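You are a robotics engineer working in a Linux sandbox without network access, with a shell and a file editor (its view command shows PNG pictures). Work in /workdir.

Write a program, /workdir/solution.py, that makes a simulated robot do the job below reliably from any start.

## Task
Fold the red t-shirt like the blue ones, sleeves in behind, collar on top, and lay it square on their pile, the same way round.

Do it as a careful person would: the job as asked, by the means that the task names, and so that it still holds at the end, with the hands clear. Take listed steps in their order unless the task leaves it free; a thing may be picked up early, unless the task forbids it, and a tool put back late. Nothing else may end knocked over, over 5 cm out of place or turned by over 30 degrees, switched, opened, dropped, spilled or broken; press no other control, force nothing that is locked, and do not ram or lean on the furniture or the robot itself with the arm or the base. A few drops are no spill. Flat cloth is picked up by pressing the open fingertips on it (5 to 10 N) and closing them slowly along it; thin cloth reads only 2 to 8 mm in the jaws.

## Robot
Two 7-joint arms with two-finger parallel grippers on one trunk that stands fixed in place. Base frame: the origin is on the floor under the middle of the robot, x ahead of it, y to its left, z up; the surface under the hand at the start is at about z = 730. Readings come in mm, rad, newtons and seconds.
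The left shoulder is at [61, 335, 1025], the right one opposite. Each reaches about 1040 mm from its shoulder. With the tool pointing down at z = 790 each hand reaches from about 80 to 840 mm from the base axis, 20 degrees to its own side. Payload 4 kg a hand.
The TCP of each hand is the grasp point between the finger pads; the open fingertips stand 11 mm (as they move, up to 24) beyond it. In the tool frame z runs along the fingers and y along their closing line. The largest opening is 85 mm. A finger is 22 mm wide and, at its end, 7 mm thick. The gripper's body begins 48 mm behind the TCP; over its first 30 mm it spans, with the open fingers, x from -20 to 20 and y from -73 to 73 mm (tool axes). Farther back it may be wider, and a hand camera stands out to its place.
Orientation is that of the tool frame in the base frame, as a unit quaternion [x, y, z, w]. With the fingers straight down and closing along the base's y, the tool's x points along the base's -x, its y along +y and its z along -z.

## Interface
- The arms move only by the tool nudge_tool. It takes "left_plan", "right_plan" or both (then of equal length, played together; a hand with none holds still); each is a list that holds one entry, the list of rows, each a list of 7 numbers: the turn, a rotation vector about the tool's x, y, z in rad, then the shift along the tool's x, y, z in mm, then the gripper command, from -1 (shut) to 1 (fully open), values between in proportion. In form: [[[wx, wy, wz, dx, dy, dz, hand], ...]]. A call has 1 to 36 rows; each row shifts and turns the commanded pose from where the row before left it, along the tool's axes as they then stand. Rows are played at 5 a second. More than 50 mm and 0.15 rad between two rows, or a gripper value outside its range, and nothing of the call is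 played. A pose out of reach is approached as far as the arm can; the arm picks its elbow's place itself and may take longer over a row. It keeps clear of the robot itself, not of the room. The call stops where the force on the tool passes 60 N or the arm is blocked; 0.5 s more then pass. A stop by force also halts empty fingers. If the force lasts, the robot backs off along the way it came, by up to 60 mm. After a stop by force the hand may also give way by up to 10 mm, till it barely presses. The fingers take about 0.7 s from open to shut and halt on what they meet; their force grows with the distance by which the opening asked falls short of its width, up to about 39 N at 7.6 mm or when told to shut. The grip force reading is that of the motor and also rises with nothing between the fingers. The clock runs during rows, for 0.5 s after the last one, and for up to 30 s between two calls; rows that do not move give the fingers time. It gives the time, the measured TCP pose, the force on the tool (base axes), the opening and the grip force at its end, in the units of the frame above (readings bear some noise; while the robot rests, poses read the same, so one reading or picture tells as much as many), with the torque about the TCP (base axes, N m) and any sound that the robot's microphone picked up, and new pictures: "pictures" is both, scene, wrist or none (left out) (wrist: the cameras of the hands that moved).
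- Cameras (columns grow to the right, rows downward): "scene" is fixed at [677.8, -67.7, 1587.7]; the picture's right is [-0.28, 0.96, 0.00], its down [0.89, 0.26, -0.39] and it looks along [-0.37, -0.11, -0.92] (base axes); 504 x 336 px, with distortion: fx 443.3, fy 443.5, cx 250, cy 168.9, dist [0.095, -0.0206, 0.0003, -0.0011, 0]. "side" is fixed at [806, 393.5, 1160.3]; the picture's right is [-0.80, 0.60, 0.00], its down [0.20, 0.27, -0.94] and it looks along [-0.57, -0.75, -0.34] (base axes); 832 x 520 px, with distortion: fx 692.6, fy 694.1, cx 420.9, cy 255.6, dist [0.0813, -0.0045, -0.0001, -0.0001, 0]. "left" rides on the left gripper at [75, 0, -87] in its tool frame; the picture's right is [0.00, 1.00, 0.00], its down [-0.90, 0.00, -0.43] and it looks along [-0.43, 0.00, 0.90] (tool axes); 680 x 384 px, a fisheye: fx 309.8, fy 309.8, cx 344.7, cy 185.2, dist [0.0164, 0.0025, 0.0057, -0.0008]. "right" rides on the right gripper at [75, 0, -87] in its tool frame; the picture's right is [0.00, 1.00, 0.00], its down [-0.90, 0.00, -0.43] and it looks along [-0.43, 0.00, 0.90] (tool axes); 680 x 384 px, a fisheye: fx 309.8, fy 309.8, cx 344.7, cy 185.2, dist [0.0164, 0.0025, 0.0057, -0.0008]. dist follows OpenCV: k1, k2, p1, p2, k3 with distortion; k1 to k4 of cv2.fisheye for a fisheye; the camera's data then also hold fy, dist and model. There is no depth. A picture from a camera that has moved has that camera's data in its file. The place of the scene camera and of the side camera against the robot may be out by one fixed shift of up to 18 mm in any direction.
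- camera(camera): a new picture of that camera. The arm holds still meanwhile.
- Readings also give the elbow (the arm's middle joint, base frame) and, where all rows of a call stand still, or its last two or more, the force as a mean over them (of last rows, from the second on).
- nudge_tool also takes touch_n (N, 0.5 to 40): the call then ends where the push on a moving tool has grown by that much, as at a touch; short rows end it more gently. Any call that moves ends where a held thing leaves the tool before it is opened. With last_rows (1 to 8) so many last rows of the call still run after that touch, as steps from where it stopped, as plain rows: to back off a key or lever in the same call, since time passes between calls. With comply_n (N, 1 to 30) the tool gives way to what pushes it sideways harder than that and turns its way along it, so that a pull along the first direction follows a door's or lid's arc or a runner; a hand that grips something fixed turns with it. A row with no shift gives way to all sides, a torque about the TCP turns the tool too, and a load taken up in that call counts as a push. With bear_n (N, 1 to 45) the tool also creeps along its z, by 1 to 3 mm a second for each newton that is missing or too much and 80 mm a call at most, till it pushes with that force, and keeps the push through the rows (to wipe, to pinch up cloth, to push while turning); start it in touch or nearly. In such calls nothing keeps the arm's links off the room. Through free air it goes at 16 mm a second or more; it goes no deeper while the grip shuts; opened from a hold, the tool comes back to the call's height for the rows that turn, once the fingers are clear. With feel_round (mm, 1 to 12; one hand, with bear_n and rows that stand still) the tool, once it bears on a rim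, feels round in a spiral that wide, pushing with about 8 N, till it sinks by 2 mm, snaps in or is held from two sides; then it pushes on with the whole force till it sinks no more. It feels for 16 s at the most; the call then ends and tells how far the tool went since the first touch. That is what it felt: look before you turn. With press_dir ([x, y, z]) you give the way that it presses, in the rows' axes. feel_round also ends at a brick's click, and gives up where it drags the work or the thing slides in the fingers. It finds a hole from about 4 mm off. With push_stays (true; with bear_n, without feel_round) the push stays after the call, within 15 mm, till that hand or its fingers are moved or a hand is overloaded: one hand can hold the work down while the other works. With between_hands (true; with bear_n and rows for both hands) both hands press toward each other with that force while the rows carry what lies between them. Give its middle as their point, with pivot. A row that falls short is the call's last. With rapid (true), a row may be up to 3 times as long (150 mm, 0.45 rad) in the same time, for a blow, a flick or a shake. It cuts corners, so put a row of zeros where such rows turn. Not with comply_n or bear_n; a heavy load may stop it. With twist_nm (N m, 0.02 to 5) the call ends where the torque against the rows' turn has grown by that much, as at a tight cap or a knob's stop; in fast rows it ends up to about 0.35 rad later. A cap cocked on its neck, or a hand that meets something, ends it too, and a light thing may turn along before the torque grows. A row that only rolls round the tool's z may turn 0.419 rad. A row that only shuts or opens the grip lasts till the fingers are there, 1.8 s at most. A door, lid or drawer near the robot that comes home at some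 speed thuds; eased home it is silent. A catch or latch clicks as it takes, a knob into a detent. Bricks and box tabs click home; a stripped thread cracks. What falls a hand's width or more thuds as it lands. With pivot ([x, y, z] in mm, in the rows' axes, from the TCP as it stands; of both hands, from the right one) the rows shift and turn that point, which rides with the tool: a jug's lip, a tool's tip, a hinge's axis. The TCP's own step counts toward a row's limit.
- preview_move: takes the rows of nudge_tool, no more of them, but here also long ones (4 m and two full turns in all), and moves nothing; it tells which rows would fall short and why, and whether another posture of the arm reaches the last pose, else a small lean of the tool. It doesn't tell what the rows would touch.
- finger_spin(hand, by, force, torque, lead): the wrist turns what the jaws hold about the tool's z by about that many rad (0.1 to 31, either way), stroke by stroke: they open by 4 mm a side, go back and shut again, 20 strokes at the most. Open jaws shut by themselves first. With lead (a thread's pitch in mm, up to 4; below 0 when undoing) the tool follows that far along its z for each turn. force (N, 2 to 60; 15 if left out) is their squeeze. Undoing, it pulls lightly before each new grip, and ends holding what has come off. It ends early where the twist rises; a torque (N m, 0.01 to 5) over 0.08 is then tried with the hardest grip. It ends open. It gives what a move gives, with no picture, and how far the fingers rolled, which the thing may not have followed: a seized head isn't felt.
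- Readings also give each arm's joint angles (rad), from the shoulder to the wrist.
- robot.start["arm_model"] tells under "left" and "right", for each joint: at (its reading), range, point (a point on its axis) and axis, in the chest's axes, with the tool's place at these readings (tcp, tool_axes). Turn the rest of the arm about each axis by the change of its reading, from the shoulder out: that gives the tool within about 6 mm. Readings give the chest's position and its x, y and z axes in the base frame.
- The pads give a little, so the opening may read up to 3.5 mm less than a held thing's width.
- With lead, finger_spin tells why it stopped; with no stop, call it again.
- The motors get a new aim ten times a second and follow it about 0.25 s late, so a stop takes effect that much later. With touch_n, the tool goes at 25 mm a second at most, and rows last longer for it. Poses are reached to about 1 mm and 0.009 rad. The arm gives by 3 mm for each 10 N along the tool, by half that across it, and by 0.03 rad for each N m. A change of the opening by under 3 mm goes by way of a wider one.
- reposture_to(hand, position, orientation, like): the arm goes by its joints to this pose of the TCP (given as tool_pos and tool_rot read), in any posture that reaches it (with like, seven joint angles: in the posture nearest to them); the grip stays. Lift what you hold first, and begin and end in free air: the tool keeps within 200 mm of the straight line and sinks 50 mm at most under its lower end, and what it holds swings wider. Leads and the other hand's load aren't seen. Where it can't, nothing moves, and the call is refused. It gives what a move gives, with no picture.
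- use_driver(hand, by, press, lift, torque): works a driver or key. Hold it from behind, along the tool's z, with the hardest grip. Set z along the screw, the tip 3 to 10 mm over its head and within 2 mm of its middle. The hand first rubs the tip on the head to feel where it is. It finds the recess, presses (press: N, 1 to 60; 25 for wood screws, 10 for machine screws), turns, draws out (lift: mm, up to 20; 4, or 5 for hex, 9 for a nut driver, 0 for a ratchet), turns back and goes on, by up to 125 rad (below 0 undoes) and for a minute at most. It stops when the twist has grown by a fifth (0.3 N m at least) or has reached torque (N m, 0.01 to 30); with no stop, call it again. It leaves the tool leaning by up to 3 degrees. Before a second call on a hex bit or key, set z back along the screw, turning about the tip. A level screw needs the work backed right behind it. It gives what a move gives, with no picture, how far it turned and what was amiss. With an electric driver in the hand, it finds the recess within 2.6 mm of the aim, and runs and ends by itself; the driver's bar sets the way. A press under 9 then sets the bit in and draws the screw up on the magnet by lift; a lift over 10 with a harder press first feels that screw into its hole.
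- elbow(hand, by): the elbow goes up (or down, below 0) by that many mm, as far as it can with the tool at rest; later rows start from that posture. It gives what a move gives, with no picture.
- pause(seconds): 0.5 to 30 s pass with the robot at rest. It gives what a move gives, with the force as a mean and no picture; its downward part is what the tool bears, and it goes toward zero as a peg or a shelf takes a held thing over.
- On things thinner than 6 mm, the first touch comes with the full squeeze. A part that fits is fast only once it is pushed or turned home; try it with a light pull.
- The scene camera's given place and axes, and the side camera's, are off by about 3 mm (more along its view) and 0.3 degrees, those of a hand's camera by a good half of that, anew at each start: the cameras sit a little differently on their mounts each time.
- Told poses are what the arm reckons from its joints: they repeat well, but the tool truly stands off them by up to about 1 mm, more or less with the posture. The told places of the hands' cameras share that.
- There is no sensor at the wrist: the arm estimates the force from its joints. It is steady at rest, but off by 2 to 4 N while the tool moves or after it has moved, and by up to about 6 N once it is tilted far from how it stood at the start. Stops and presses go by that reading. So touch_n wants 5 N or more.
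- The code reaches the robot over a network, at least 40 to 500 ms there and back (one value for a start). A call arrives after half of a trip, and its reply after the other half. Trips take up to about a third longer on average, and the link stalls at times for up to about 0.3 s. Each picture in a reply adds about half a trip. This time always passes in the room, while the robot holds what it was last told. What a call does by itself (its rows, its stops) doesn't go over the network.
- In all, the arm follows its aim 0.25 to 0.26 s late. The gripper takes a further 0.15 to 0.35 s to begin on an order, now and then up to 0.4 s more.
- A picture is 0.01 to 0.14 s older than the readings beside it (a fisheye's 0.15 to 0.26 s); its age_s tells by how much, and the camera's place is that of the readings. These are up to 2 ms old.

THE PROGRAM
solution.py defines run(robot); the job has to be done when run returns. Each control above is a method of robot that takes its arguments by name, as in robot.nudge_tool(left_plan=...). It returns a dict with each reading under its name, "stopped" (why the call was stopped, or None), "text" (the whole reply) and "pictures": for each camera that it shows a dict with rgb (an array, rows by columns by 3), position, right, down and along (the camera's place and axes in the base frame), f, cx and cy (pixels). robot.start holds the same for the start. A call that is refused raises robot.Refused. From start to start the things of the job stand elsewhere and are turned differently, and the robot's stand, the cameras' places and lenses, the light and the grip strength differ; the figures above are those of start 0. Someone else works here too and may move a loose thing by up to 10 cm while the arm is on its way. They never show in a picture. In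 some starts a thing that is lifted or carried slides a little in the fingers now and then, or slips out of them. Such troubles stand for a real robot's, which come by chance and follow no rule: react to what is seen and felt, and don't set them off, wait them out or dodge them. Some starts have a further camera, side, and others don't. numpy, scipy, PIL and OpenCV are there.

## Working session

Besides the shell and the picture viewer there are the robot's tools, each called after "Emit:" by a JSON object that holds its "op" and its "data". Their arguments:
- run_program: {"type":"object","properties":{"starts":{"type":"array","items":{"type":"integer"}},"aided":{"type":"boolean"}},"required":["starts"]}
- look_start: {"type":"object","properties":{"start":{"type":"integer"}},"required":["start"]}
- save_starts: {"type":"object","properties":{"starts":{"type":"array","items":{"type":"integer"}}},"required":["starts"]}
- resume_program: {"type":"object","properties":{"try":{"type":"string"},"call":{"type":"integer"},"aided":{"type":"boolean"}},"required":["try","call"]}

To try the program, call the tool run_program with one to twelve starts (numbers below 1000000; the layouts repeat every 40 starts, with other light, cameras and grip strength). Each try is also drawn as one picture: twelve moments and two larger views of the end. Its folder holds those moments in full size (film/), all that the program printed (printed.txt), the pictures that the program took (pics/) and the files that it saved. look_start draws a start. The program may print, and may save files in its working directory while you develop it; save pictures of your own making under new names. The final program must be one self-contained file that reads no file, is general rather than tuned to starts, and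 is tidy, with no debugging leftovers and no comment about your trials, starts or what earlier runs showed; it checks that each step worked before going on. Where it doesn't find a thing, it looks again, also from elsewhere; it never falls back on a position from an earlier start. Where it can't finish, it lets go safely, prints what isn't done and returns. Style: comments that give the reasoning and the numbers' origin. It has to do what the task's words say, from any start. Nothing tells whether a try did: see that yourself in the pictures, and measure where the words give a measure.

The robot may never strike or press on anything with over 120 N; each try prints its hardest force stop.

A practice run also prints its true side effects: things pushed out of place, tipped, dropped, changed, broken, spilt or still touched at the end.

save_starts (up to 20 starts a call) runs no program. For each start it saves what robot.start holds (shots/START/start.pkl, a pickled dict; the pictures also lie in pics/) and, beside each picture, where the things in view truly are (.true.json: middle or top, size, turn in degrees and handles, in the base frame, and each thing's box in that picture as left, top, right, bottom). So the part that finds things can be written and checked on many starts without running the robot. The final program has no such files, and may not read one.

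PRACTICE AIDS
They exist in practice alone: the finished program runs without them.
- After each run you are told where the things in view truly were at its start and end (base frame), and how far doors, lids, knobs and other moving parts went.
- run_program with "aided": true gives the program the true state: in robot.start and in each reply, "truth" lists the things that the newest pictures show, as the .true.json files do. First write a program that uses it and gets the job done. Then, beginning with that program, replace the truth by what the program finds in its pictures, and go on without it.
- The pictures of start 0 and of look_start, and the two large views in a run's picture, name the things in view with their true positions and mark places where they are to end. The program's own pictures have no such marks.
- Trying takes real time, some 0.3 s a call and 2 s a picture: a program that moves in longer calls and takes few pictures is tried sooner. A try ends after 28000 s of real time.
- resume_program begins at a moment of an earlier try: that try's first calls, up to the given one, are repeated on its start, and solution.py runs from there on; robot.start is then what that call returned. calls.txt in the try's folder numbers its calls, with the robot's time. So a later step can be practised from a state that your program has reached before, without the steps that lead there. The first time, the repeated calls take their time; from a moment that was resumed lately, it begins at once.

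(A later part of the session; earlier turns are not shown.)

View /workdir/tmp/a.png

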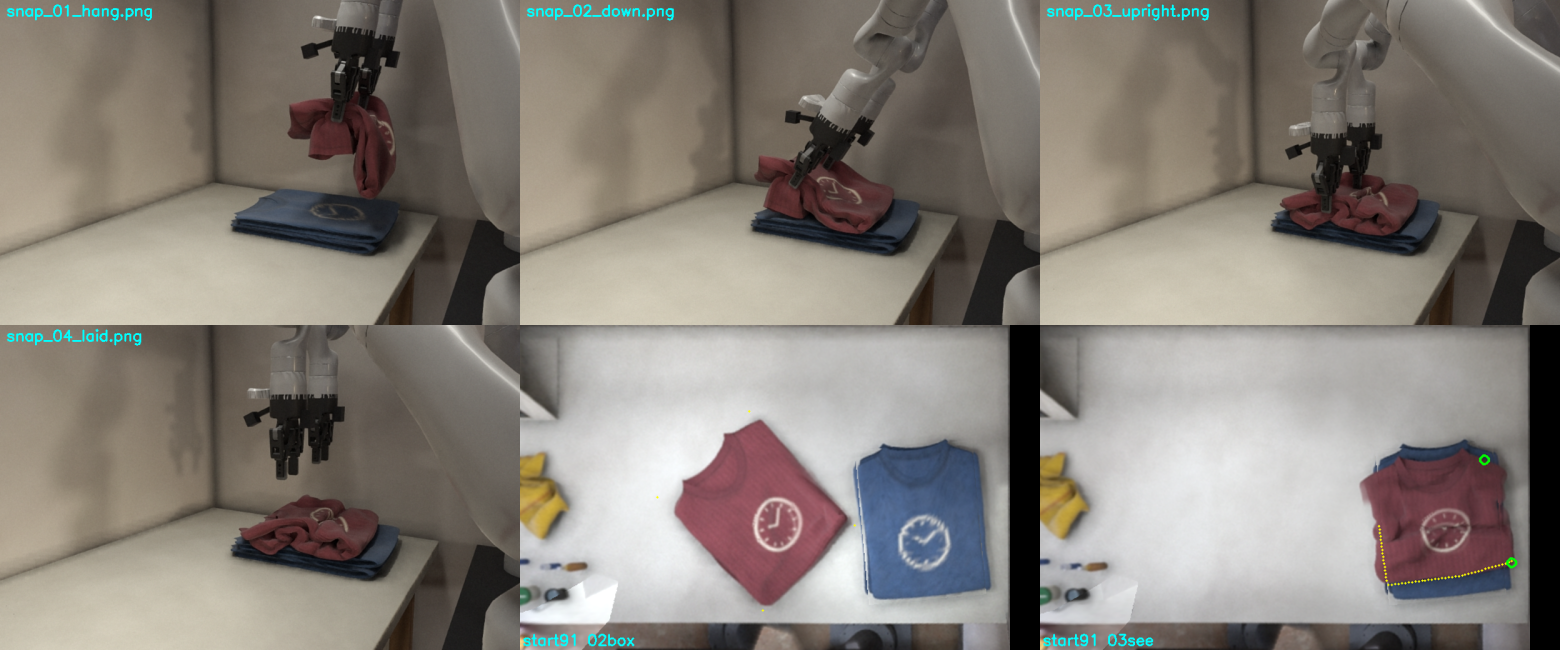

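```bash
cd /workdir; cat build.sh; wc -l src/*; cat src/a_head.py src/b_arms.py
```

```text
#!/bin/bash
cd /workdir; cat src/a_head.py src/b_arms.py src/c_see.py src/d_shirt.py src/e_steps.py src/f_run.py "$@" > solution.py; python3 -m py_compile solution.py && wc -l solution.py
   48 src/a_head.py
  252 src/b_arms.py
  261 src/c_see.py
  136 src/d_shirt.py
  327 src/e_steps.py
  107 src/f_run.py
 1131 total
"""Fold the red t-shirt like the blue ones and lay it on their pile.

Cloth never quite does as told, so the program is a loop: look at the bench, see how far the
shirt has come, and take the one step that fits.

    crumpled          -> open it out: hang it by its corners till one side lies flat
    one side flat     -> back up: turn it over;  print up: fold it lengthwise, sleeves behind
    a neat strip      -> fold it across and lay it on the pile
    a neat packet     -> draw it square onto the pile, or finish

Places and directions on the bench are complex numbers, x + iy of the base frame. Heights count
from the bench top. Lengths are in mm and angles in degrees.
"""
from collections import namedtuple

import cv2
import numpy as np
from scipy.optimize import minimize
from scipy.spatial import cKDTree
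from scipy.spatial.transform import Rotation
import time  #DEV
_log = open("log.txt", "w"); _t0 = time.time()  #DEV
def note(*a): print(*[np.round(v, 1) if isinstance(v, (float, complex, np.ndarray, np.floating)) else v for v in a], file=_log, flush=True)  #DEV


class Setback(Exception):
    """A step did not work. The hands let go, and the loop looks again."""


def toward(degrees):
    return np.exp(1j * np.radians(degrees))


def angle(z):
    return np.degrees(np.angle(z))


def unit(z):
    return z / (np.abs(z) + 1e-9)


def xy(z):
    return np.stack([np.real(z), np.imag(z)], -1)


def nearest_turn(degrees, to):
    return to + (degrees - to + 180) % 360 - 180


# ---------------------------------------------------------------------------------------------
# The arms
# ---------------------------------------------------------------------------------------------
HANDS = ("left", "right")
BENCH_Z = 730.0
SHOULDER = {"left": 61 + 335j, "right": 61 - 335j}
SHOULDER_HEIGHT = 1025 - BENCH_Z
UPPER_ARM, FOREARM, WRIST_TO_TIP = 421.0, 314.0, 332.0      # from the robot's arm model
TIP = 22.0                                                  # nearly shut fingertips beyond the TCP
CAMERA = np.array([75.0, 0.0, -87.0 - TIP])                 # from the fingertips, in tool axes
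OPEN = 85.0
PINCH, DEEP_PINCH = 35.0, 56.0      # openings that raise a ridge of the shirt's two plies, or of a folded one's eight

# A pose is an array of five: the fingertips' place and height, the way the camera stands out
# from the hand (the fingers close across that), the way and angle by which the fingers lean out
# of the vertical, and the opening.
AT, HEIGHT, ROLL, LEAN, GAP = range(5)


def pose(at, height, roll, lean=0j, gap=0.0):
    return np.array([at, height, roll, lean, gap], complex)


def outward(hand, at):
    return unit(at - SHOULDER[hand])


def plain(hand, at, height, gap=0.0):
    """The arm's easiest pose at a place: the camera on the side away from the shoulder."""
    return pose(at, height, angle(outward(hand, at)), gap=gap)


def tool_frame(p):
    """The TCP's position and the tool's axes at a pose."""
    tilt = Rotation.from_rotvec([p[LEAN].imag, -p[LEAN].real, 0], degrees=True)
    axes = (tilt * Rotation.from_euler("z", p[ROLL].real, degrees=True)).as_matrix() @ np.diag([1.0, -1, -1])
    return np.array([p[AT].real, p[AT].imag, BENCH_Z + p[HEIGHT].real]) - TIP * axes[:, 2], axes


def arm_shape(hand, at, height, lean):
    """Elbow and wrist (from the shoulder) and the fingers' direction, with the elbow straight up."""
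    tilt = np.radians(np.abs(lean))
    fingers = np.concatenate([xy(np.sin(tilt) * unit(lean)), -np.cos(tilt)[..., None]], -1)
    wrist = np.append(xy(at - SHOULDER[hand]), height - SHOULDER_HEIGHT) - WRIST_TO_TIP * fingers
    far = np.linalg.norm(wrist, axis=-1, keepdims=True)
    along = wrist / far
    up = [0, 0, 1] - along * along[..., 2:]
    part = (far ** 2 + UPPER_ARM ** 2 - FOREARM ** 2) / (2 * far)
    rise = np.sqrt(np.maximum(UPPER_ARM ** 2 - part ** 2, 0))
    return part * along + rise * up / np.linalg.norm(up, axis=-1, keepdims=True), wrist, fingers


def in_reach(hand, at, height, lean):
    """Keeps 20 mm short of the stretched arm, and some degrees short of the elbow's and wrist's stops."""
    elbow, wrist, fingers = arm_shape(hand, at, height, np.asarray(lean))
    far = np.linalg.norm(wrist, axis=-1)
    bend = np.sum((wrist - elbow) * fingers, axis=-1) / FOREARM
    return (far > 270) & (far < UPPER_ARM + FOREARM - 20) & (bend > np.cos(np.radians(105)))


def lean_needed(hand, at, height, sideways=0.0):
    """The least outward lean with which the hand gets to a place; infinite if none will do."""
    leans = np.arange(-30.0, 125.0, 2.0)
    fine = in_reach(hand, at, height, (leans + 1j * sideways) * outward(hand, at))
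    return leans[fine][0] if fine.any() else np.inf


def eye(hand, at, distance):
    """A pose whose camera looks at a place from as steeply above as the arm can manage."""
    out = outward(hand, at)
    for lean in range(19, 86, 3):
        # The camera looks 25 degrees back. The place is put 6 above the picture's middle: the fingers hide its foot.
        sight = tool_frame(pose(0, 0, 0, (lean - 19) * out))[1][:, 2]
        tips = -distance * sight - tool_frame(pose(0, 0, angle(out), lean * out))[1] @ CAMERA
        p = pose(at + complex(*tips[:2]), tips[2], angle(out), lean * out, OPEN)
        if in_reach(hand, p[AT], tips[2], p[LEAN]):
            break
    return p


class Arms:
    """Moves the hands through poses, and raises Setback if they don't get there."""

    def __init__(self, robot):
        self.robot, self.reading = robot, robot.start
        self.gap = {h: OPEN if self.opening(h) > 20 else 0.0 for h in HANDS}
        self.pinched = dict.fromkeys(HANDS, PINCH)
        self.floor = lambda p: 0.0      # the least height that is safe at a pose

    def opening(self, hand):
        return self.reading[hand + "_opening"]

    def holds(self, hand):
        """Cloth reads 2 to 8 mm in the jaws, and empty jaws read 0."""
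        return self.gap[hand] == 0 and self.opening(hand) > 0.8

    def frame(self, hand):
        return (np.array(self.reading[hand + "_tool_pos"], float),
                Rotation.from_quat(self.reading[hand + "_tool_rot"]).as_matrix())

    def pose(self, hand, up=0.0, gap=None):
        """The hand's present pose, or that pose raised or with another opening."""
        tcp, axes = self.frame(hand)
        tips = tcp + TIP * axes[:, 2]
        at = complex(*tips[:2])
        lean = np.degrees(np.arccos(np.clip(-axes[2, 2], -1, 1))) * unit(complex(*axes[:2, 2]))
        side = tool_frame(pose(0, 0, 0, lean))[1].T @ axes[:, 0]
        roll = nearest_turn(-angle(complex(*side[:2])), angle(outward(hand, at)))
        return pose(at, tips[2] - BENCH_Z + up, roll, lean, self.gap[hand] if gap is None else gap)

    def call(self, control, **arguments):
        try:
            self.reading = getattr(self.robot, control)(**arguments)
        except self.robot.Refused as why:
            raise Setback(f"{control} was refused: {why}")
        self.info(control)  #DEV
        if self.reading["stopped"]:
            raise Setback(f"a move was stopped: {self.reading['stopped']}")
    def info(self, tag):  #DEV
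        r = self.reading; self.n = getattr(self, "n", 0) + 1  #DEV
        note(f"  #{self.n} {tag[:5]} t={r['time']} real={time.time()-_t0:.0f}", *[f"{h[0].upper()}({p[AT].real:.0f},{p[AT].imag:.0f},{p[HEIGHT].real:.0f}) r{p[ROLL].real:.0f} l{abs(p[LEAN]):.0f} o{r[h+'_opening']} F{np.linalg.norm(r[h+'_ft_force']):.0f} sw{self.swing(h):.0f}" for h in HANDS for p in [self.pose(h)]], f"ey{r['right_elbow'][1]:.0f}")  #DEV
        for l in r["text"].split("\n"):  #DEV
            if not l.split(":")[0].strip().endswith(("time", "_pos", "_rot", "_force", "_torque", "_opening", " angles", "_elbow", "tool's z of", "chest position", "mean force", "chest axes", "taken")): note("     >", l[:240])  #DEV
        for t in r.get("truth") or []:  #DEV
            if "red t" in t["name"] and r.get("pictures"): note("     truth", np.array(t["own_corners"] + [t["neck"]], int).tolist(), t["lies_open"], t["top_z"])  #DEV

    def move(self, *legs, step=45.0, settle=0, **options):
        """Go through legs, each a pose by hand, in rows of `step` mm, then stand for `settle` rows."""
        hands = [h for h in HANDS if any(h in leg for leg in legs)]
        path = [np.array([self.pose(h) for h in hands])]
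        for leg in legs:
            goal = np.array([leg.get(h, p) for h, p in zip(hands, path[-1])])
            change = np.abs(goal - path[-1])
            rows = max(1, np.hypot(change[:, AT], change[:, HEIGHT]).max() / leg.get("step", step),
                       change[:, ROLL].max() / 7)
            path += list(np.linspace(path[-1], goal, int(np.ceil(rows)) + 1)[1:])
        path = np.array(path)
        for i, hand in enumerate(hands):
            self.lean_to_reach(hand, path[:, i])
            path[1:, i, HEIGHT] = [max(p[HEIGHT].real, self.floor(p)) for p in path[1:, i]]
        # A row may shift 50 mm and turn 8.6 degrees; longer ones are split.
        fine = []
        for a, b in zip(path, path[1:]):
            change = np.abs(b - a)
            rows = max(1, np.hypot(change[:, AT], change[:, HEIGHT]).max() / 46,
                       np.hypot(change[:, ROLL] + change[:, LEAN] * np.abs(a[:, LEAN]) / 200, change[:, LEAN]).max() / 8.2)
            fine += list(np.linspace(a, b, int(np.ceil(rows)) + 1)[1:])
        self.play(hands, fine + fine[-1:] * settle, **options)

    @staticmethod
    def lean_to_reach(hand, track):
        """Lean a track's poses outward where the arm needs it, beginning early: 4 degrees a row."""
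        out = outward(hand, track[:, AT])
        lean = track[:, LEAN] / out
        need = np.array([lean_needed(hand, p[AT], p[HEIGHT].real, own.imag) for p, own in zip(track, lean)])
        need[0] = min(need[0], lean[0].real)
        if np.isinf(need).any():
            raise Setback(f"the {hand} hand cannot reach that far")
        row = np.arange(len(need))
        need = np.max(need - 4 * np.abs(row[:, None] - row), axis=1)
        track[1:, LEAN] += (np.maximum(need - lean.real, 0) * out)[1:]

    def play(self, hands, path, pictures=None, **options):
        """Play one pose by hand and row, 36 rows a call."""
        for first in range(0, len(path), 36):
            part, plans = np.array(path[first:first + 36]), {}
            for i, hand in enumerate(hands):
                (tcp, axes), rows = self.frame(hand), []
                for p in part[:, i]:
                    to, to_axes = tool_frame(p)
                    turn = Rotation.from_matrix(axes.T @ to_axes).as_rotvec()
                    turn *= min(1, 0.149 / (np.linalg.norm(turn) + 1e-9))
                    grip = np.clip(2 * p[GAP].real / OPEN - 1, -1, 1)
                    rows.append([float(v) for v in (*turn, *axes.T @ (to - tcp), grip)])
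                    tcp, axes = to, axes @ Rotation.from_rotvec(turn).as_matrix()
                plans[hand + "_plan"] = [rows]
                self.gap[hand] = part[-1, i, GAP].real
            if pictures and first + 36 >= len(path):
                plans["pictures"] = pictures
            self.call("nudge_tool", **plans, **options)
            # A row that falls short ends the call without a stop, so compare the poses.
            for hand, p in zip(hands, part[-1]):
                if "bear_n" not in options and np.linalg.norm(self.frame(hand)[0] - tool_frame(p)[0]) > 25:
                    raise Setback(f"the {hand} hand did not get to its place")

    def swing(self, hand):
        """By how many mm the elbow stands off its place straight up."""
        p = self.pose(hand)
        upright = arm_shape(hand, p[AT], p[HEIGHT].real, np.asarray(p[LEAN]))[0]
        shoulder = np.append(xy(SHOULDER[hand]), BENCH_Z + SHOULDER_HEIGHT)
        return np.linalg.norm(self.reading[hand + "_elbow"] - shoulder - upright)

    def stand_upright(self, hand, p):
        """Go to a pose by the joints, elbow straight up: so it is clear of the wall and the other arm."""
        elbow, wrist, fingers = arm_shape(hand, p[AT], p[HEIGHT].real, np.asarray(p[LEAN]))
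        upper, fore = elbow / UPPER_ARM, (wrist - elbow) / FOREARM
        base = np.arctan2(wrist[1], wrist[0]) * (-1 if hand == "left" else 1)
        bends = np.arccos(np.clip([upper[2], upper @ fore, fore @ fingers], -1, 1))
        tcp, axes = tool_frame(p)
        self.call("reposture_to", hand=hand, position=tcp.tolist(),
                  orientation=Rotation.from_matrix(axes).as_quat().tolist(),
                  like=[float(v) for v in (base, bends[0], 0, bends[1], 0, bends[2], 0)])

    def look(self, poses):
        """Pictures from the hands' cameras at these poses, taken at rest."""
        self.move(poses, settle=2, pictures="wrist")
        return [self.reading["pictures"][h] for h in poses]

    def pinch(self, spots, others=None, width=PINCH):
        """Pinch up the cloth at a pose by hand: press the open fingertips on it and shut them slowly."""
        hands = [h for h in HANDS if h in spots]
        self.pinched.update(dict.fromkeys(hands, width))

        def over(height):
            return {h: p + pose(0, height, 0, gap=width) for h, p in spots.items()}
        self.move({**(others or {}), **over(150)}, over(15), settle=1)
        # Under bear_n the hands sink by themselves, 3 mm a row or more, till they press.
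        sinking = round(max(self.pose(h)[HEIGHT].real for h in hands) / 3)
        path = []
        for row, gap in enumerate([width] * sinking + list(np.linspace(width, 0, round(width / 6) + 1)[1:]) + [0, 0]):
            # Rows that only shut the grip would hurry it; a wiggle of under a millimetre keeps them slow.
            wiggle = 0.7 * (-1) ** row * (row >= sinking)
            path.append([p + pose(wiggle * toward(p[ROLL].real), 0, 0) for p in (self.pose(h, gap=gap) for h in hands)])
        self.play(hands, path, bear_n=8)
        self.check_hold(*hands)

    def tighten(self):
        """Draw the hands apart, 5 mm at a time, till the cloth between them pulls; give their distance then."""
        poses = [self.pose(h) for h in HANDS]
        line, pulls = poses[0][AT] - poses[1][AT], []
        def spread_to(spread):  #DEV
            self.move({h: p + pose(end * spread * unit(line), 0, 0) for h, p, end in zip(HANDS, poses, (0.5, -0.5))}, settle=3)  #DEV
        for spread in range(5, 70, 5):
            spread_to(spread)
            self.check_hold(*HANDS)
            force = np.subtract(self.reading["right_ft_force"], self.reading["left_ft_force"])
            pulls.append((complex(*force[:2]) / unit(line)).real / 2)
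            note("   TIGHT", abs(line) + spread, round(pulls[-1], 2) * 10, [(k, np.round(complex(*v[:2]) / unit(line), 1), v[2]) for k, v in self.reading.items() if "force" in k and "grip" not in k and np.ndim(v)])  #DEV
            if pulls[-1] - min(pulls) > 4:
                break
        return abs(line) + spread

    def check_hold(self, *hands):
        for hand in hands:
            if not self.holds(hand):
                raise Setback(f"the {hand} hand holds no cloth")

    def release(self, *hands):
        """Open no wider than the pinch, lest the fingers push the cloth, and rise clear of it."""
        self.move(*({h: self.pose(h, up, self.pinched[h] - 3) for h in hands} for up in (0, 130)))
```

```bash
cd /workdir; cat src/e_steps.py
```

```text
# ---------------------------------------------------------------------------------------------
# The steps
# ---------------------------------------------------------------------------------------------
# Cloth that hangs from the hands is laid flat by lowering them along a 45 degree line: it then
# neither slides nor buckles, and the face that looks the way they go comes to lie downward.
LAYING = 30.0       # mm a row while laying


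def spot(hand, at, bench, way=None):
    """A pinch at a point, closing across `way` if the hand can stand upright there.

    Else it leans outward about its closing line, so that both fingertips press. By the back wall
    it must: a lean of 28 degrees draws the camera back over the fingertips.
    """
    out = outward(hand, at)
    lean = max(lean_needed(hand, at, 0), 28 if at.real > bench.back - 150 else 0)
    if lean > 50:
        raise Setback(f"the {hand} hand cannot get down to the cloth")
    turn = (angle(way / out) + 90) % 180 - 90 if way and lean == 0 else 0
    return pose(at, 0, angle(out) + turn, lean * out)


def ridge(hand, at, way, lean=0):
    """A pinch that raises a ridge along `way`, the camera standing out that way too.

    The hand leans along the ridge by as near to `lean` as reach allows. A lean across it
    lifts one fingertip off the cloth, so that counts five times as much, and stays small.
    """
    along, across = np.meshgrid(np.arange(-24, 43, 3), np.arange(-14, 15))
    leans = (along + 1j * across) * way
    cost = np.where(in_reach(hand, at, 0, leans), np.abs(along - lean) + 5 * np.abs(across), np.inf)
    if np.isinf(cost.min()):
        raise Setback(f"the {hand} hand cannot get down to the cloth")
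    return pose(at, 0, nearest_turn(angle(way), angle(outward(hand, at))), leans.flat[np.argmin(cost)])


def on_one_level(bench, choices, way):
    """The first of these places for a ridge along `way` where the pile's edge doesn't lift one fingertip."""
    levels = bench.pile.outside(choices[:, None] + 21j * way * np.array([1, -1]))
    return choices[np.argmax(np.minimum(np.maximum(levels.min(axis=1), -levels.max(axis=1)), 22))]


def shortfall(hand, at, height, way):
    """By how far a place must be shifted along `way` for the hand to get there with room to spare."""
    return next((shift for shift in range(0, 600, 10)
                 if np.isfinite(lean_needed(hand, at + shift * way + 25 * outward(hand, at), height))), 600)


def tucked(hand, at, height):
    """A plain pose with a lean that draws the camera back over the fingertips, away from a wall."""
    return plain(hand, at, height) + pose(0, 0, 0, 28 * outward(hand, at))


def abreast(x, y, span, height):
    """Poses of both hands side by side, the left one at (x, y)."""
    return {"left": plain("left", complex(x, y), height), "right": plain("right", complex(x, y - span), height)}


def span_of(arms):
    left, right = (arms.pose(h) for h in HANDS)
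    return np.hypot(*np.abs(left - right)[[AT, HEIGHT]])


def trailing_tip(arms, bench, view):
    """The end of the cloth that trails to the left; it is looked at again if the picture may cut it off."""
    for _ in range(3):
        if not view.red.any():
            break
        cloth = view.places[view.red]
        tip = cloth[np.argmax(cloth.imag)]
        if view.seen[np.abs(view.places - tip) < 25].all():
            view.keep("tail", [tip])  #DEV
            return Tip.of(view, tip)
        view = bench.view(arms.look({"left": eye("left", tip, 470)}))
    raise Setback("the shirt's trailing end was not seen")


def open_out(arms, bench, corner):
    """Take a crumpled shirt by a corner, and work along to a hold on one side's shoulder and hem."""
    # Hung from a hem corner the shirt is 790 mm long, and its lowest point is the opposite sleeve.
    # Drawn over the bench, that point trails last, where the other hand can pinch it.
    hang = complex(bench.near + 320, bench.left - 150)
    hang -= 1j * shortfall("right", hang, 825, -1j)
    aside = complex(hang.real - 60, max(hang.imag, corner[AT].imag) + 340)
    arms.pinch({"right": corner}, others={"left": plain("left", aside, 370, OPEN)})
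    arms.move({"right": arms.pose("right", up=150)}, {"right": plain("right", hang, 815)}, settle=3)
    pictures = arms.look({"right": plain("right", hang - 600j, 340), "left": eye("left", hang - 130j, 470)})
    arms.check_hold("right")
    tail = trailing_tip(arms, bench, bench.view(pictures[1:]))
    arms.pinch({"left": spot("left", tail.within(22), bench)})

    # Held by the two, the shirt hangs doubled, and its deeper half (550 mm with the sag) ends in the
    # other sleeve. The hands keep their distance: that much the cloth between them is known to allow.
    span = span_of(arms)
    x, y = max(bench.near + 50, 330), bench.left - 70
    arms.move({"left": arms.pose("left", up=120)}, abreast(x, y, span, 610), settle=3)
    end = complex(x + 480, y - 60)
    arms.move(abreast(x + 20, y, span, 540), abreast(x + 410, y, span, 170), {"left": tucked("left", end, 25)}, step=LAYING)
    arms.check_hold(*HANDS)
    arms.release("left")
    view = bench.view(arms.look({"left": eye("left", complex(x + 250, y - span / 2), 530)}))
    match = Rim(view).match()
    held = arms.pose("right")[AT]
    side = min((1, -1), key=lambda side: abs(match.at(HEM_CORNER, side) - held))
    shoulder = match.shoulder_hold(side)
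    note("diagonal: span", span, "score", match.score, "way", angle(match.way), "side", side, "corner off", abs(match.at(HEM_CORNER, side) - held), "shoulder", shoulder)  #DEV
    view.keep("diag", [match.at(shoulder, side)] if shoulder else [], match.at(POINTS)[match.gaps < 14])  #DEV
    # If the right hand has a hem corner, the body runs 40 degrees off the fold, and that side's sleeve lies flat.
    as_meant = abs(angle(match.way) - 130) < 22 and abs(match.at(HEM_CORNER, side) - held) < 210
    if as_meant and shoulder and match.score > 70 and match.shows(side, "cuff") > 0.5:
        arms.pinch({"left": spot("left", match.at(shoulder, side), bench)})
        lay_side(arms, bench, abs(shoulder - HEM_CORNER) - 32)
    else:
        arms.move({"right": tucked("right", held + 110, 35)}, step=LAYING)
        arms.release("right")
        pass_on(arms, bench, end)


def pass_on(arms, bench, tip):
    """Draw the tip that the left hand had out toward the right one, which begins anew with it.

    Having hung lowest, it is a hem corner, or else a sleeve: then a hem corner hangs lowest next time.
    """
    note("pass_on")  #DEV
    place = complex(max(bench.near + 70, 330), bench.left - 280)
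    aside = plain("right", complex(400, min(place.imag - 380, -335)), 350, OPEN)
    arms.pinch({"left": spot("left", tip, bench)}, others={"right": aside})
    arms.move({"left": arms.pose("left", up=200)}, {"left": plain("left", place + 150 * unit(tip - place), 170)},
              {"left": plain("left", place, 15), "step": LAYING})
    arms.check_hold("left")
    arms.release("left")


def turn_over(arms, bench, shoulder, corner, span):
    """Take up a side by its shoulder and hem corner, and lay the shirt out anew."""
    arms.pinch({"left": spot("left", shoulder, bench), "right": corner})
    lay_side(arms, bench, span)


def lay_side(arms, bench, span):
    """Lay the shirt, held by one side, from the back toward the robot: its other side comes out flat."""
    # The collar hangs 95 mm beyond the left hand. It may pass the things on the left behind, where they stand farther off.
    y = bench.left - 65
    x = bench.back - 100
    x -= shortfall("left", complex(x, y), 650, -1)
    arms.move({h: arms.pose(h, up=130) for h in HANDS}, abreast(x, y, span - 10, 650), settle=3)
    span = arms.tighten()
    # The sleeve hangs 560 mm deep. Only the far half must be flat: over the last stretch the
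    # left hand draws away from those things, and the rest sinks in folds.
    arms.move(abreast(x - 15, y, span, 565), abreast(x - 350, y, span, 240),
              abreast(x - 480, y - 90, span - 90, 30), step=LAYING)
    arms.check_hold(*HANDS)
    arms.release(*HANDS)


class Line:
    """A line of cloth held between the hands, which turn with it so as not to twist the cloth.

    Its `way` points from the right hand to the left one.
    """

    def __init__(self, arms, stretch=0):
        self.arms = arms
        left, right = self.start = np.array([arms.pose(h) for h in HANDS])
        self.middle, self.way = (left[AT] + right[AT]) / 2, unit(left[AT] - right[AT])
        self.span = abs(left[AT] - right[AT]) + stretch

    def at(self, middle, height, way=None, lean=0j):
        way = way or self.way
        return {hand: pose(middle + end * self.span * way, height, p[ROLL] + angle(way / self.way), lean)
                for hand, end, p in zip(HANDS, (0.5, -0.5), self.start)}

    def carry(self, clear, middle, height, way, lean=0j):
        """Lift it straight to `clear`, and take it to hang still at a place, turning in small steps."""
        parts = np.linspace(0, 1, 5)[1:]
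        self.arms.move(self.at(self.middle, clear),
                       *(self.at(self.middle + (middle - self.middle) * part, clear + (height - clear) * part,
                                 self.way * toward(angle(way / self.way) * part), lean * part) for part in parts), settle=3)


def place_for_strip(bench, side, width):
    """The middle and direction with which the strip best fits the free room, aslant.

    Aslant, the hands can take it side by side afterward. Each cost is a trespass in mm, weighted.
    """
    way, x, y = np.meshgrid(toward(np.arange(30, 61, 5)), np.arange(200, 460, 10), np.arange(150, 550, 10))
    way, middle = way.ravel(), (bench.near + x + 1j * (bench.left - y)).ravel()
    outline = (np.linspace(-345, 345, 15)[:, None] + np.array([-0.5j, 0.5j]) * (width + 20)).ravel()
    cloth = middle[:, None] + way[:, None] * outline
    # The holds farthest from their shoulders: the left hand's now, and the right hand's in the cross fold.
    left_far = np.abs(middle + way * (295 + 0.5j * side * width) - SHOULDER["left"])
    right_far = np.abs(middle - way * (25 + 0.4j * width) - SHOULDER["right"])

    def over(excess):
        return np.maximum(excess, 0).reshape(len(middle), -1).max(axis=1)
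    cost = (over(bench.near - 30 - cloth.real) + 3 * over(cloth.real - bench.back + 40)
            + 3 * over(cloth.imag - bench.left - 45) + 0.5 * np.maximum(10 - bench.pile.outside(cloth), 0).sum(axis=1)
            + 0.2 * over(left_far - 800) + 2 * over(left_far - 930) + 1.5 * over(right_far - 725) + 0.2 * angle(way))
    if bench.things.size:
        cost += 2 * over(50 - cKDTree(xy(bench.things)).query(xy(cloth))[0])
    best = np.argmin(cost)
    note("strip at", middle[best] - complex(bench.near, bench.left), angle(way[best]), "cost", cost[best])  #DEV
    return middle[best], way[best]


def fold_lengthwise(arms, bench, view, match, corner, side):
    """Fold both sides, with their sleeves, in behind, in one move.

    Pinched up along one fold line, that side drops behind the front. The far side hangs lowest:
    it is laid down going backward, and the front is then laid forward over it.
    """
    width = bench.pile.width + 3
    # The cloth may lie a little drawn in, so the upper pinch is measured from the shoulder's edge as it lies.
    upper = view.rim_along(match.at(-120 + 0.5j * width, side), match.way) - 22 * match.way
    lower = on_one_level(bench, corner.at(np.arange(20, 75, 5) - LENGTH + 0.5j * width, side), match.way)
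    # The cameras stand out toward the collar, where they end on top as the hands lean; unless the wrist can't roll so far.
    camera = match.way * (1 if abs(angle(match.way / outward("left", upper))) < 145 else -1)
    note("J pinch", upper, lower, "u", ((lower - match.origin) / match.way).real, "off pile", bench.pile.outside(lower))  #DEV
    arms.pinch({"left": ridge("left", upper, camera), "right": ridge("right", lower, match.way)})
    line = Line(arms, stretch=-10)
    middle, way = place_for_strip(bench, side, width)
    forward = 1j * side * way
    end = middle + forward * width / 2 + way * (LENGTH / 2 + ((line.middle - match.origin) / match.way).real)
    # The sleeve's tip hangs 363 mm and half the width below the hands. They turn back where the
    # far fold line has reached the bench: 25 mm beyond it and 15 mm higher, as the cloth bends in a curve.
    turning = end - forward * (width + 25)
    line.carry(250, turning + forward * 235, width + 250, way)
    line.span = arms.tighten()
    arms.move(line.at(turning, width + 15, way), line.at(end - forward * 25, 25, way),
              {**line.at(end, 8, way), "step": 14}, step=28)
    arms.check_hold(*HANDS)
    arms.release(*HANDS)


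def pinch_both_edges(arms, view, box, along, inside, way, width, lean=0, tilt=0):
    """Pinch a folded shirt `inside` both its sides, so far `along` from its middle, raising ridges along `way`."""
    own = box.local(view.places[view.red])
    across = own.imag[np.abs(own.real - along) < 15]
    arms.pinch({hand: ridge(hand, box.middle + box.way * complex(along, edge - side * inside), way, lean)
                + pose(0, 0, 0, -1j * side * tilt * box.way)
                for hand, edge, side in zip(HANDS, (across.max(), across.min()), (1, -1))}, width=width)
    return Line(arms)


def fold_across(arms, bench, view, strip):
    """Pinch the strip up where its cross fold belongs, draw the hem end in, and roll it under.

    Lifted by much over 200 mm, the side folds would come undone.
    """
    line = pinch_both_edges(arms, view, strip, strip.length / 2 - bench.pile.length - 2, 54, -1j * strip.way, DEEP_PINCH - 4)
    path = [(10, 40), (200, 235), (215, 235), (-40, 215), (-205, 35), (-220, 15)]
    arms.move(*(line.at(line.middle + strip.way * along, height) for along, height in path), step=LAYING)
    arms.check_hold(*HANDS)
    arms.release(*HANDS)


def lay_on_pile(arms, bench, view, packet):
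    """Carry the folded shirt by all its layers, where the hem end surely lies beneath, and lay it on the pile."""
    pile, top = bench.pile, bench.pile_top
    line = pinch_both_edges(arms, view, packet, packet.length / 2 - 158, 24, packet.way, 62, lean=-10, tilt=13)
    way = pile.way * line.way / packet.way
    end = pile.middle + pile.way * packet.local(line.middle)
    line.carry(top + 235, end - pile.way * 100, top + 235, way, 10 * pile.way)
    snap(arms, "hang")  #DEV
    # The hands lean ahead to hold the collar up, as far as the right wrist can come toward its shoulder.
    lean = np.clip((abs(end + way * -100 - SHOULDER["right"]) - 250) / 6.5, 10, 32)
    # Going forward lays the lower end. The collar droops and would be swept under, so it lands going back.
    path = [(-85, 190, 0.5), (5, 95, 1), (35, 80, 1), (18, 50, 0.7), (0, 25, 0)]
    legs = [{**line.at(end + pile.way * along, top + height, way, part * lean * pile.way), "step": LAYING if height > 90 else 15}
            for along, height, part in path]
    arms.move(*legs[:3]); snap(arms, "down"); legs = legs[3:]  #DEV
    arms.move(*legs)
    snap(arms, "upright")  #DEV
    arms.check_hold(*HANDS)
    arms.release(*HANDS)
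    snap(arms, "laid")  #DEV


def draw_square(arms, bench, packet):
    """Draw the folded shirt toward its place by the middle of the edge that leads."""
    pile = bench.pile
    error = (pile.middle - packet.middle) / packet.way
    if abs(error.imag) > abs(error.real):
        grip = 1j * np.sign(error.imag) * (packet.width / 2 - 26)
    else:
        grip = np.sign(error.real) * (packet.length / 2 - 26)
    at, to = packet.middle + packet.way * grip, pile.middle + pile.way * grip
    arms.pinch({"right": ridge("right", at, 1j * packet.way, lean=-6)})
    held = arms.pose("right")
    arms.move({"right": held + pose(0, 8, 0)}, {"right": held + pose(to - at, 8, angle(pile.way / packet.way))}, step=15)
    arms.check_hold("right")
    arms.release("right")


def let_go(arms, bench):
    """After a setback: put down what the hands still hold, over the free room, and get clear."""
    holding = [h for h in HANDS if arms.holds(h)]
    empty = [h for h in HANDS if h not in holding]
    try:
        if empty:
            arms.move({h: arms.pose(h, up=max(0, 200 - arms.pose(h)[HEIGHT].real), gap=OPEN) for h in empty})
        if holding:
            # Two hands draw a fifth nearer each other, in case the cloth between them is overstretched.
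            now = np.array([arms.pose(h) for h in holding])
            places = complex(bench.near + 330, bench.left - 340) + 0.8 * (now[:, AT] - now[:, AT].mean())
            aside = {h: plain(h, complex(380, SHOULDER[h].imag + (150 if h == "left" else -50)), 400, OPEN) for h in empty}
            arms.move({**aside, **{h: plain(h, at, max(now[:, HEIGHT].real.mean(), 150)) for h, at in zip(holding, places)}},
                      {h: plain(h, at, 90) for h, at in zip(holding, places)})
    except Setback as why:
        print(f"While putting the shirt down, {why}.")
        note("let_go:", why)  #DEV
    try:
        if holding:
            arms.release(*holding)
    except Setback as why:
        print(f"While letting go, {why}.")
        note("let_go2:", why)  #DEV
def snap(arms, tag, c="side"):  #DEV
    if not DEV_SNAP: return  #DEV
    try: r = arms.robot.camera(camera=c)  #DEV
    except arms.robot.Refused: r = arms.robot.camera(camera="scene")  #DEV
    snap.n = getattr(snap, "n", 0) + 1; arms.n += 1  #DEV
    cv2.imwrite(f"snap_{snap.n:02d}_{tag}.png", list(r["pictures"].values())[0]["rgb"][..., ::-1])  #DEV
    for t in r.get("truth") or []:  #DEV
        if "red t" in t["name"]: note("   snap", tag, np.array(t["own_corners"] + [t["neck"]], int).tolist(), t["top_z"])  #DEV
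DEV_SNAP = True  #DEV
```

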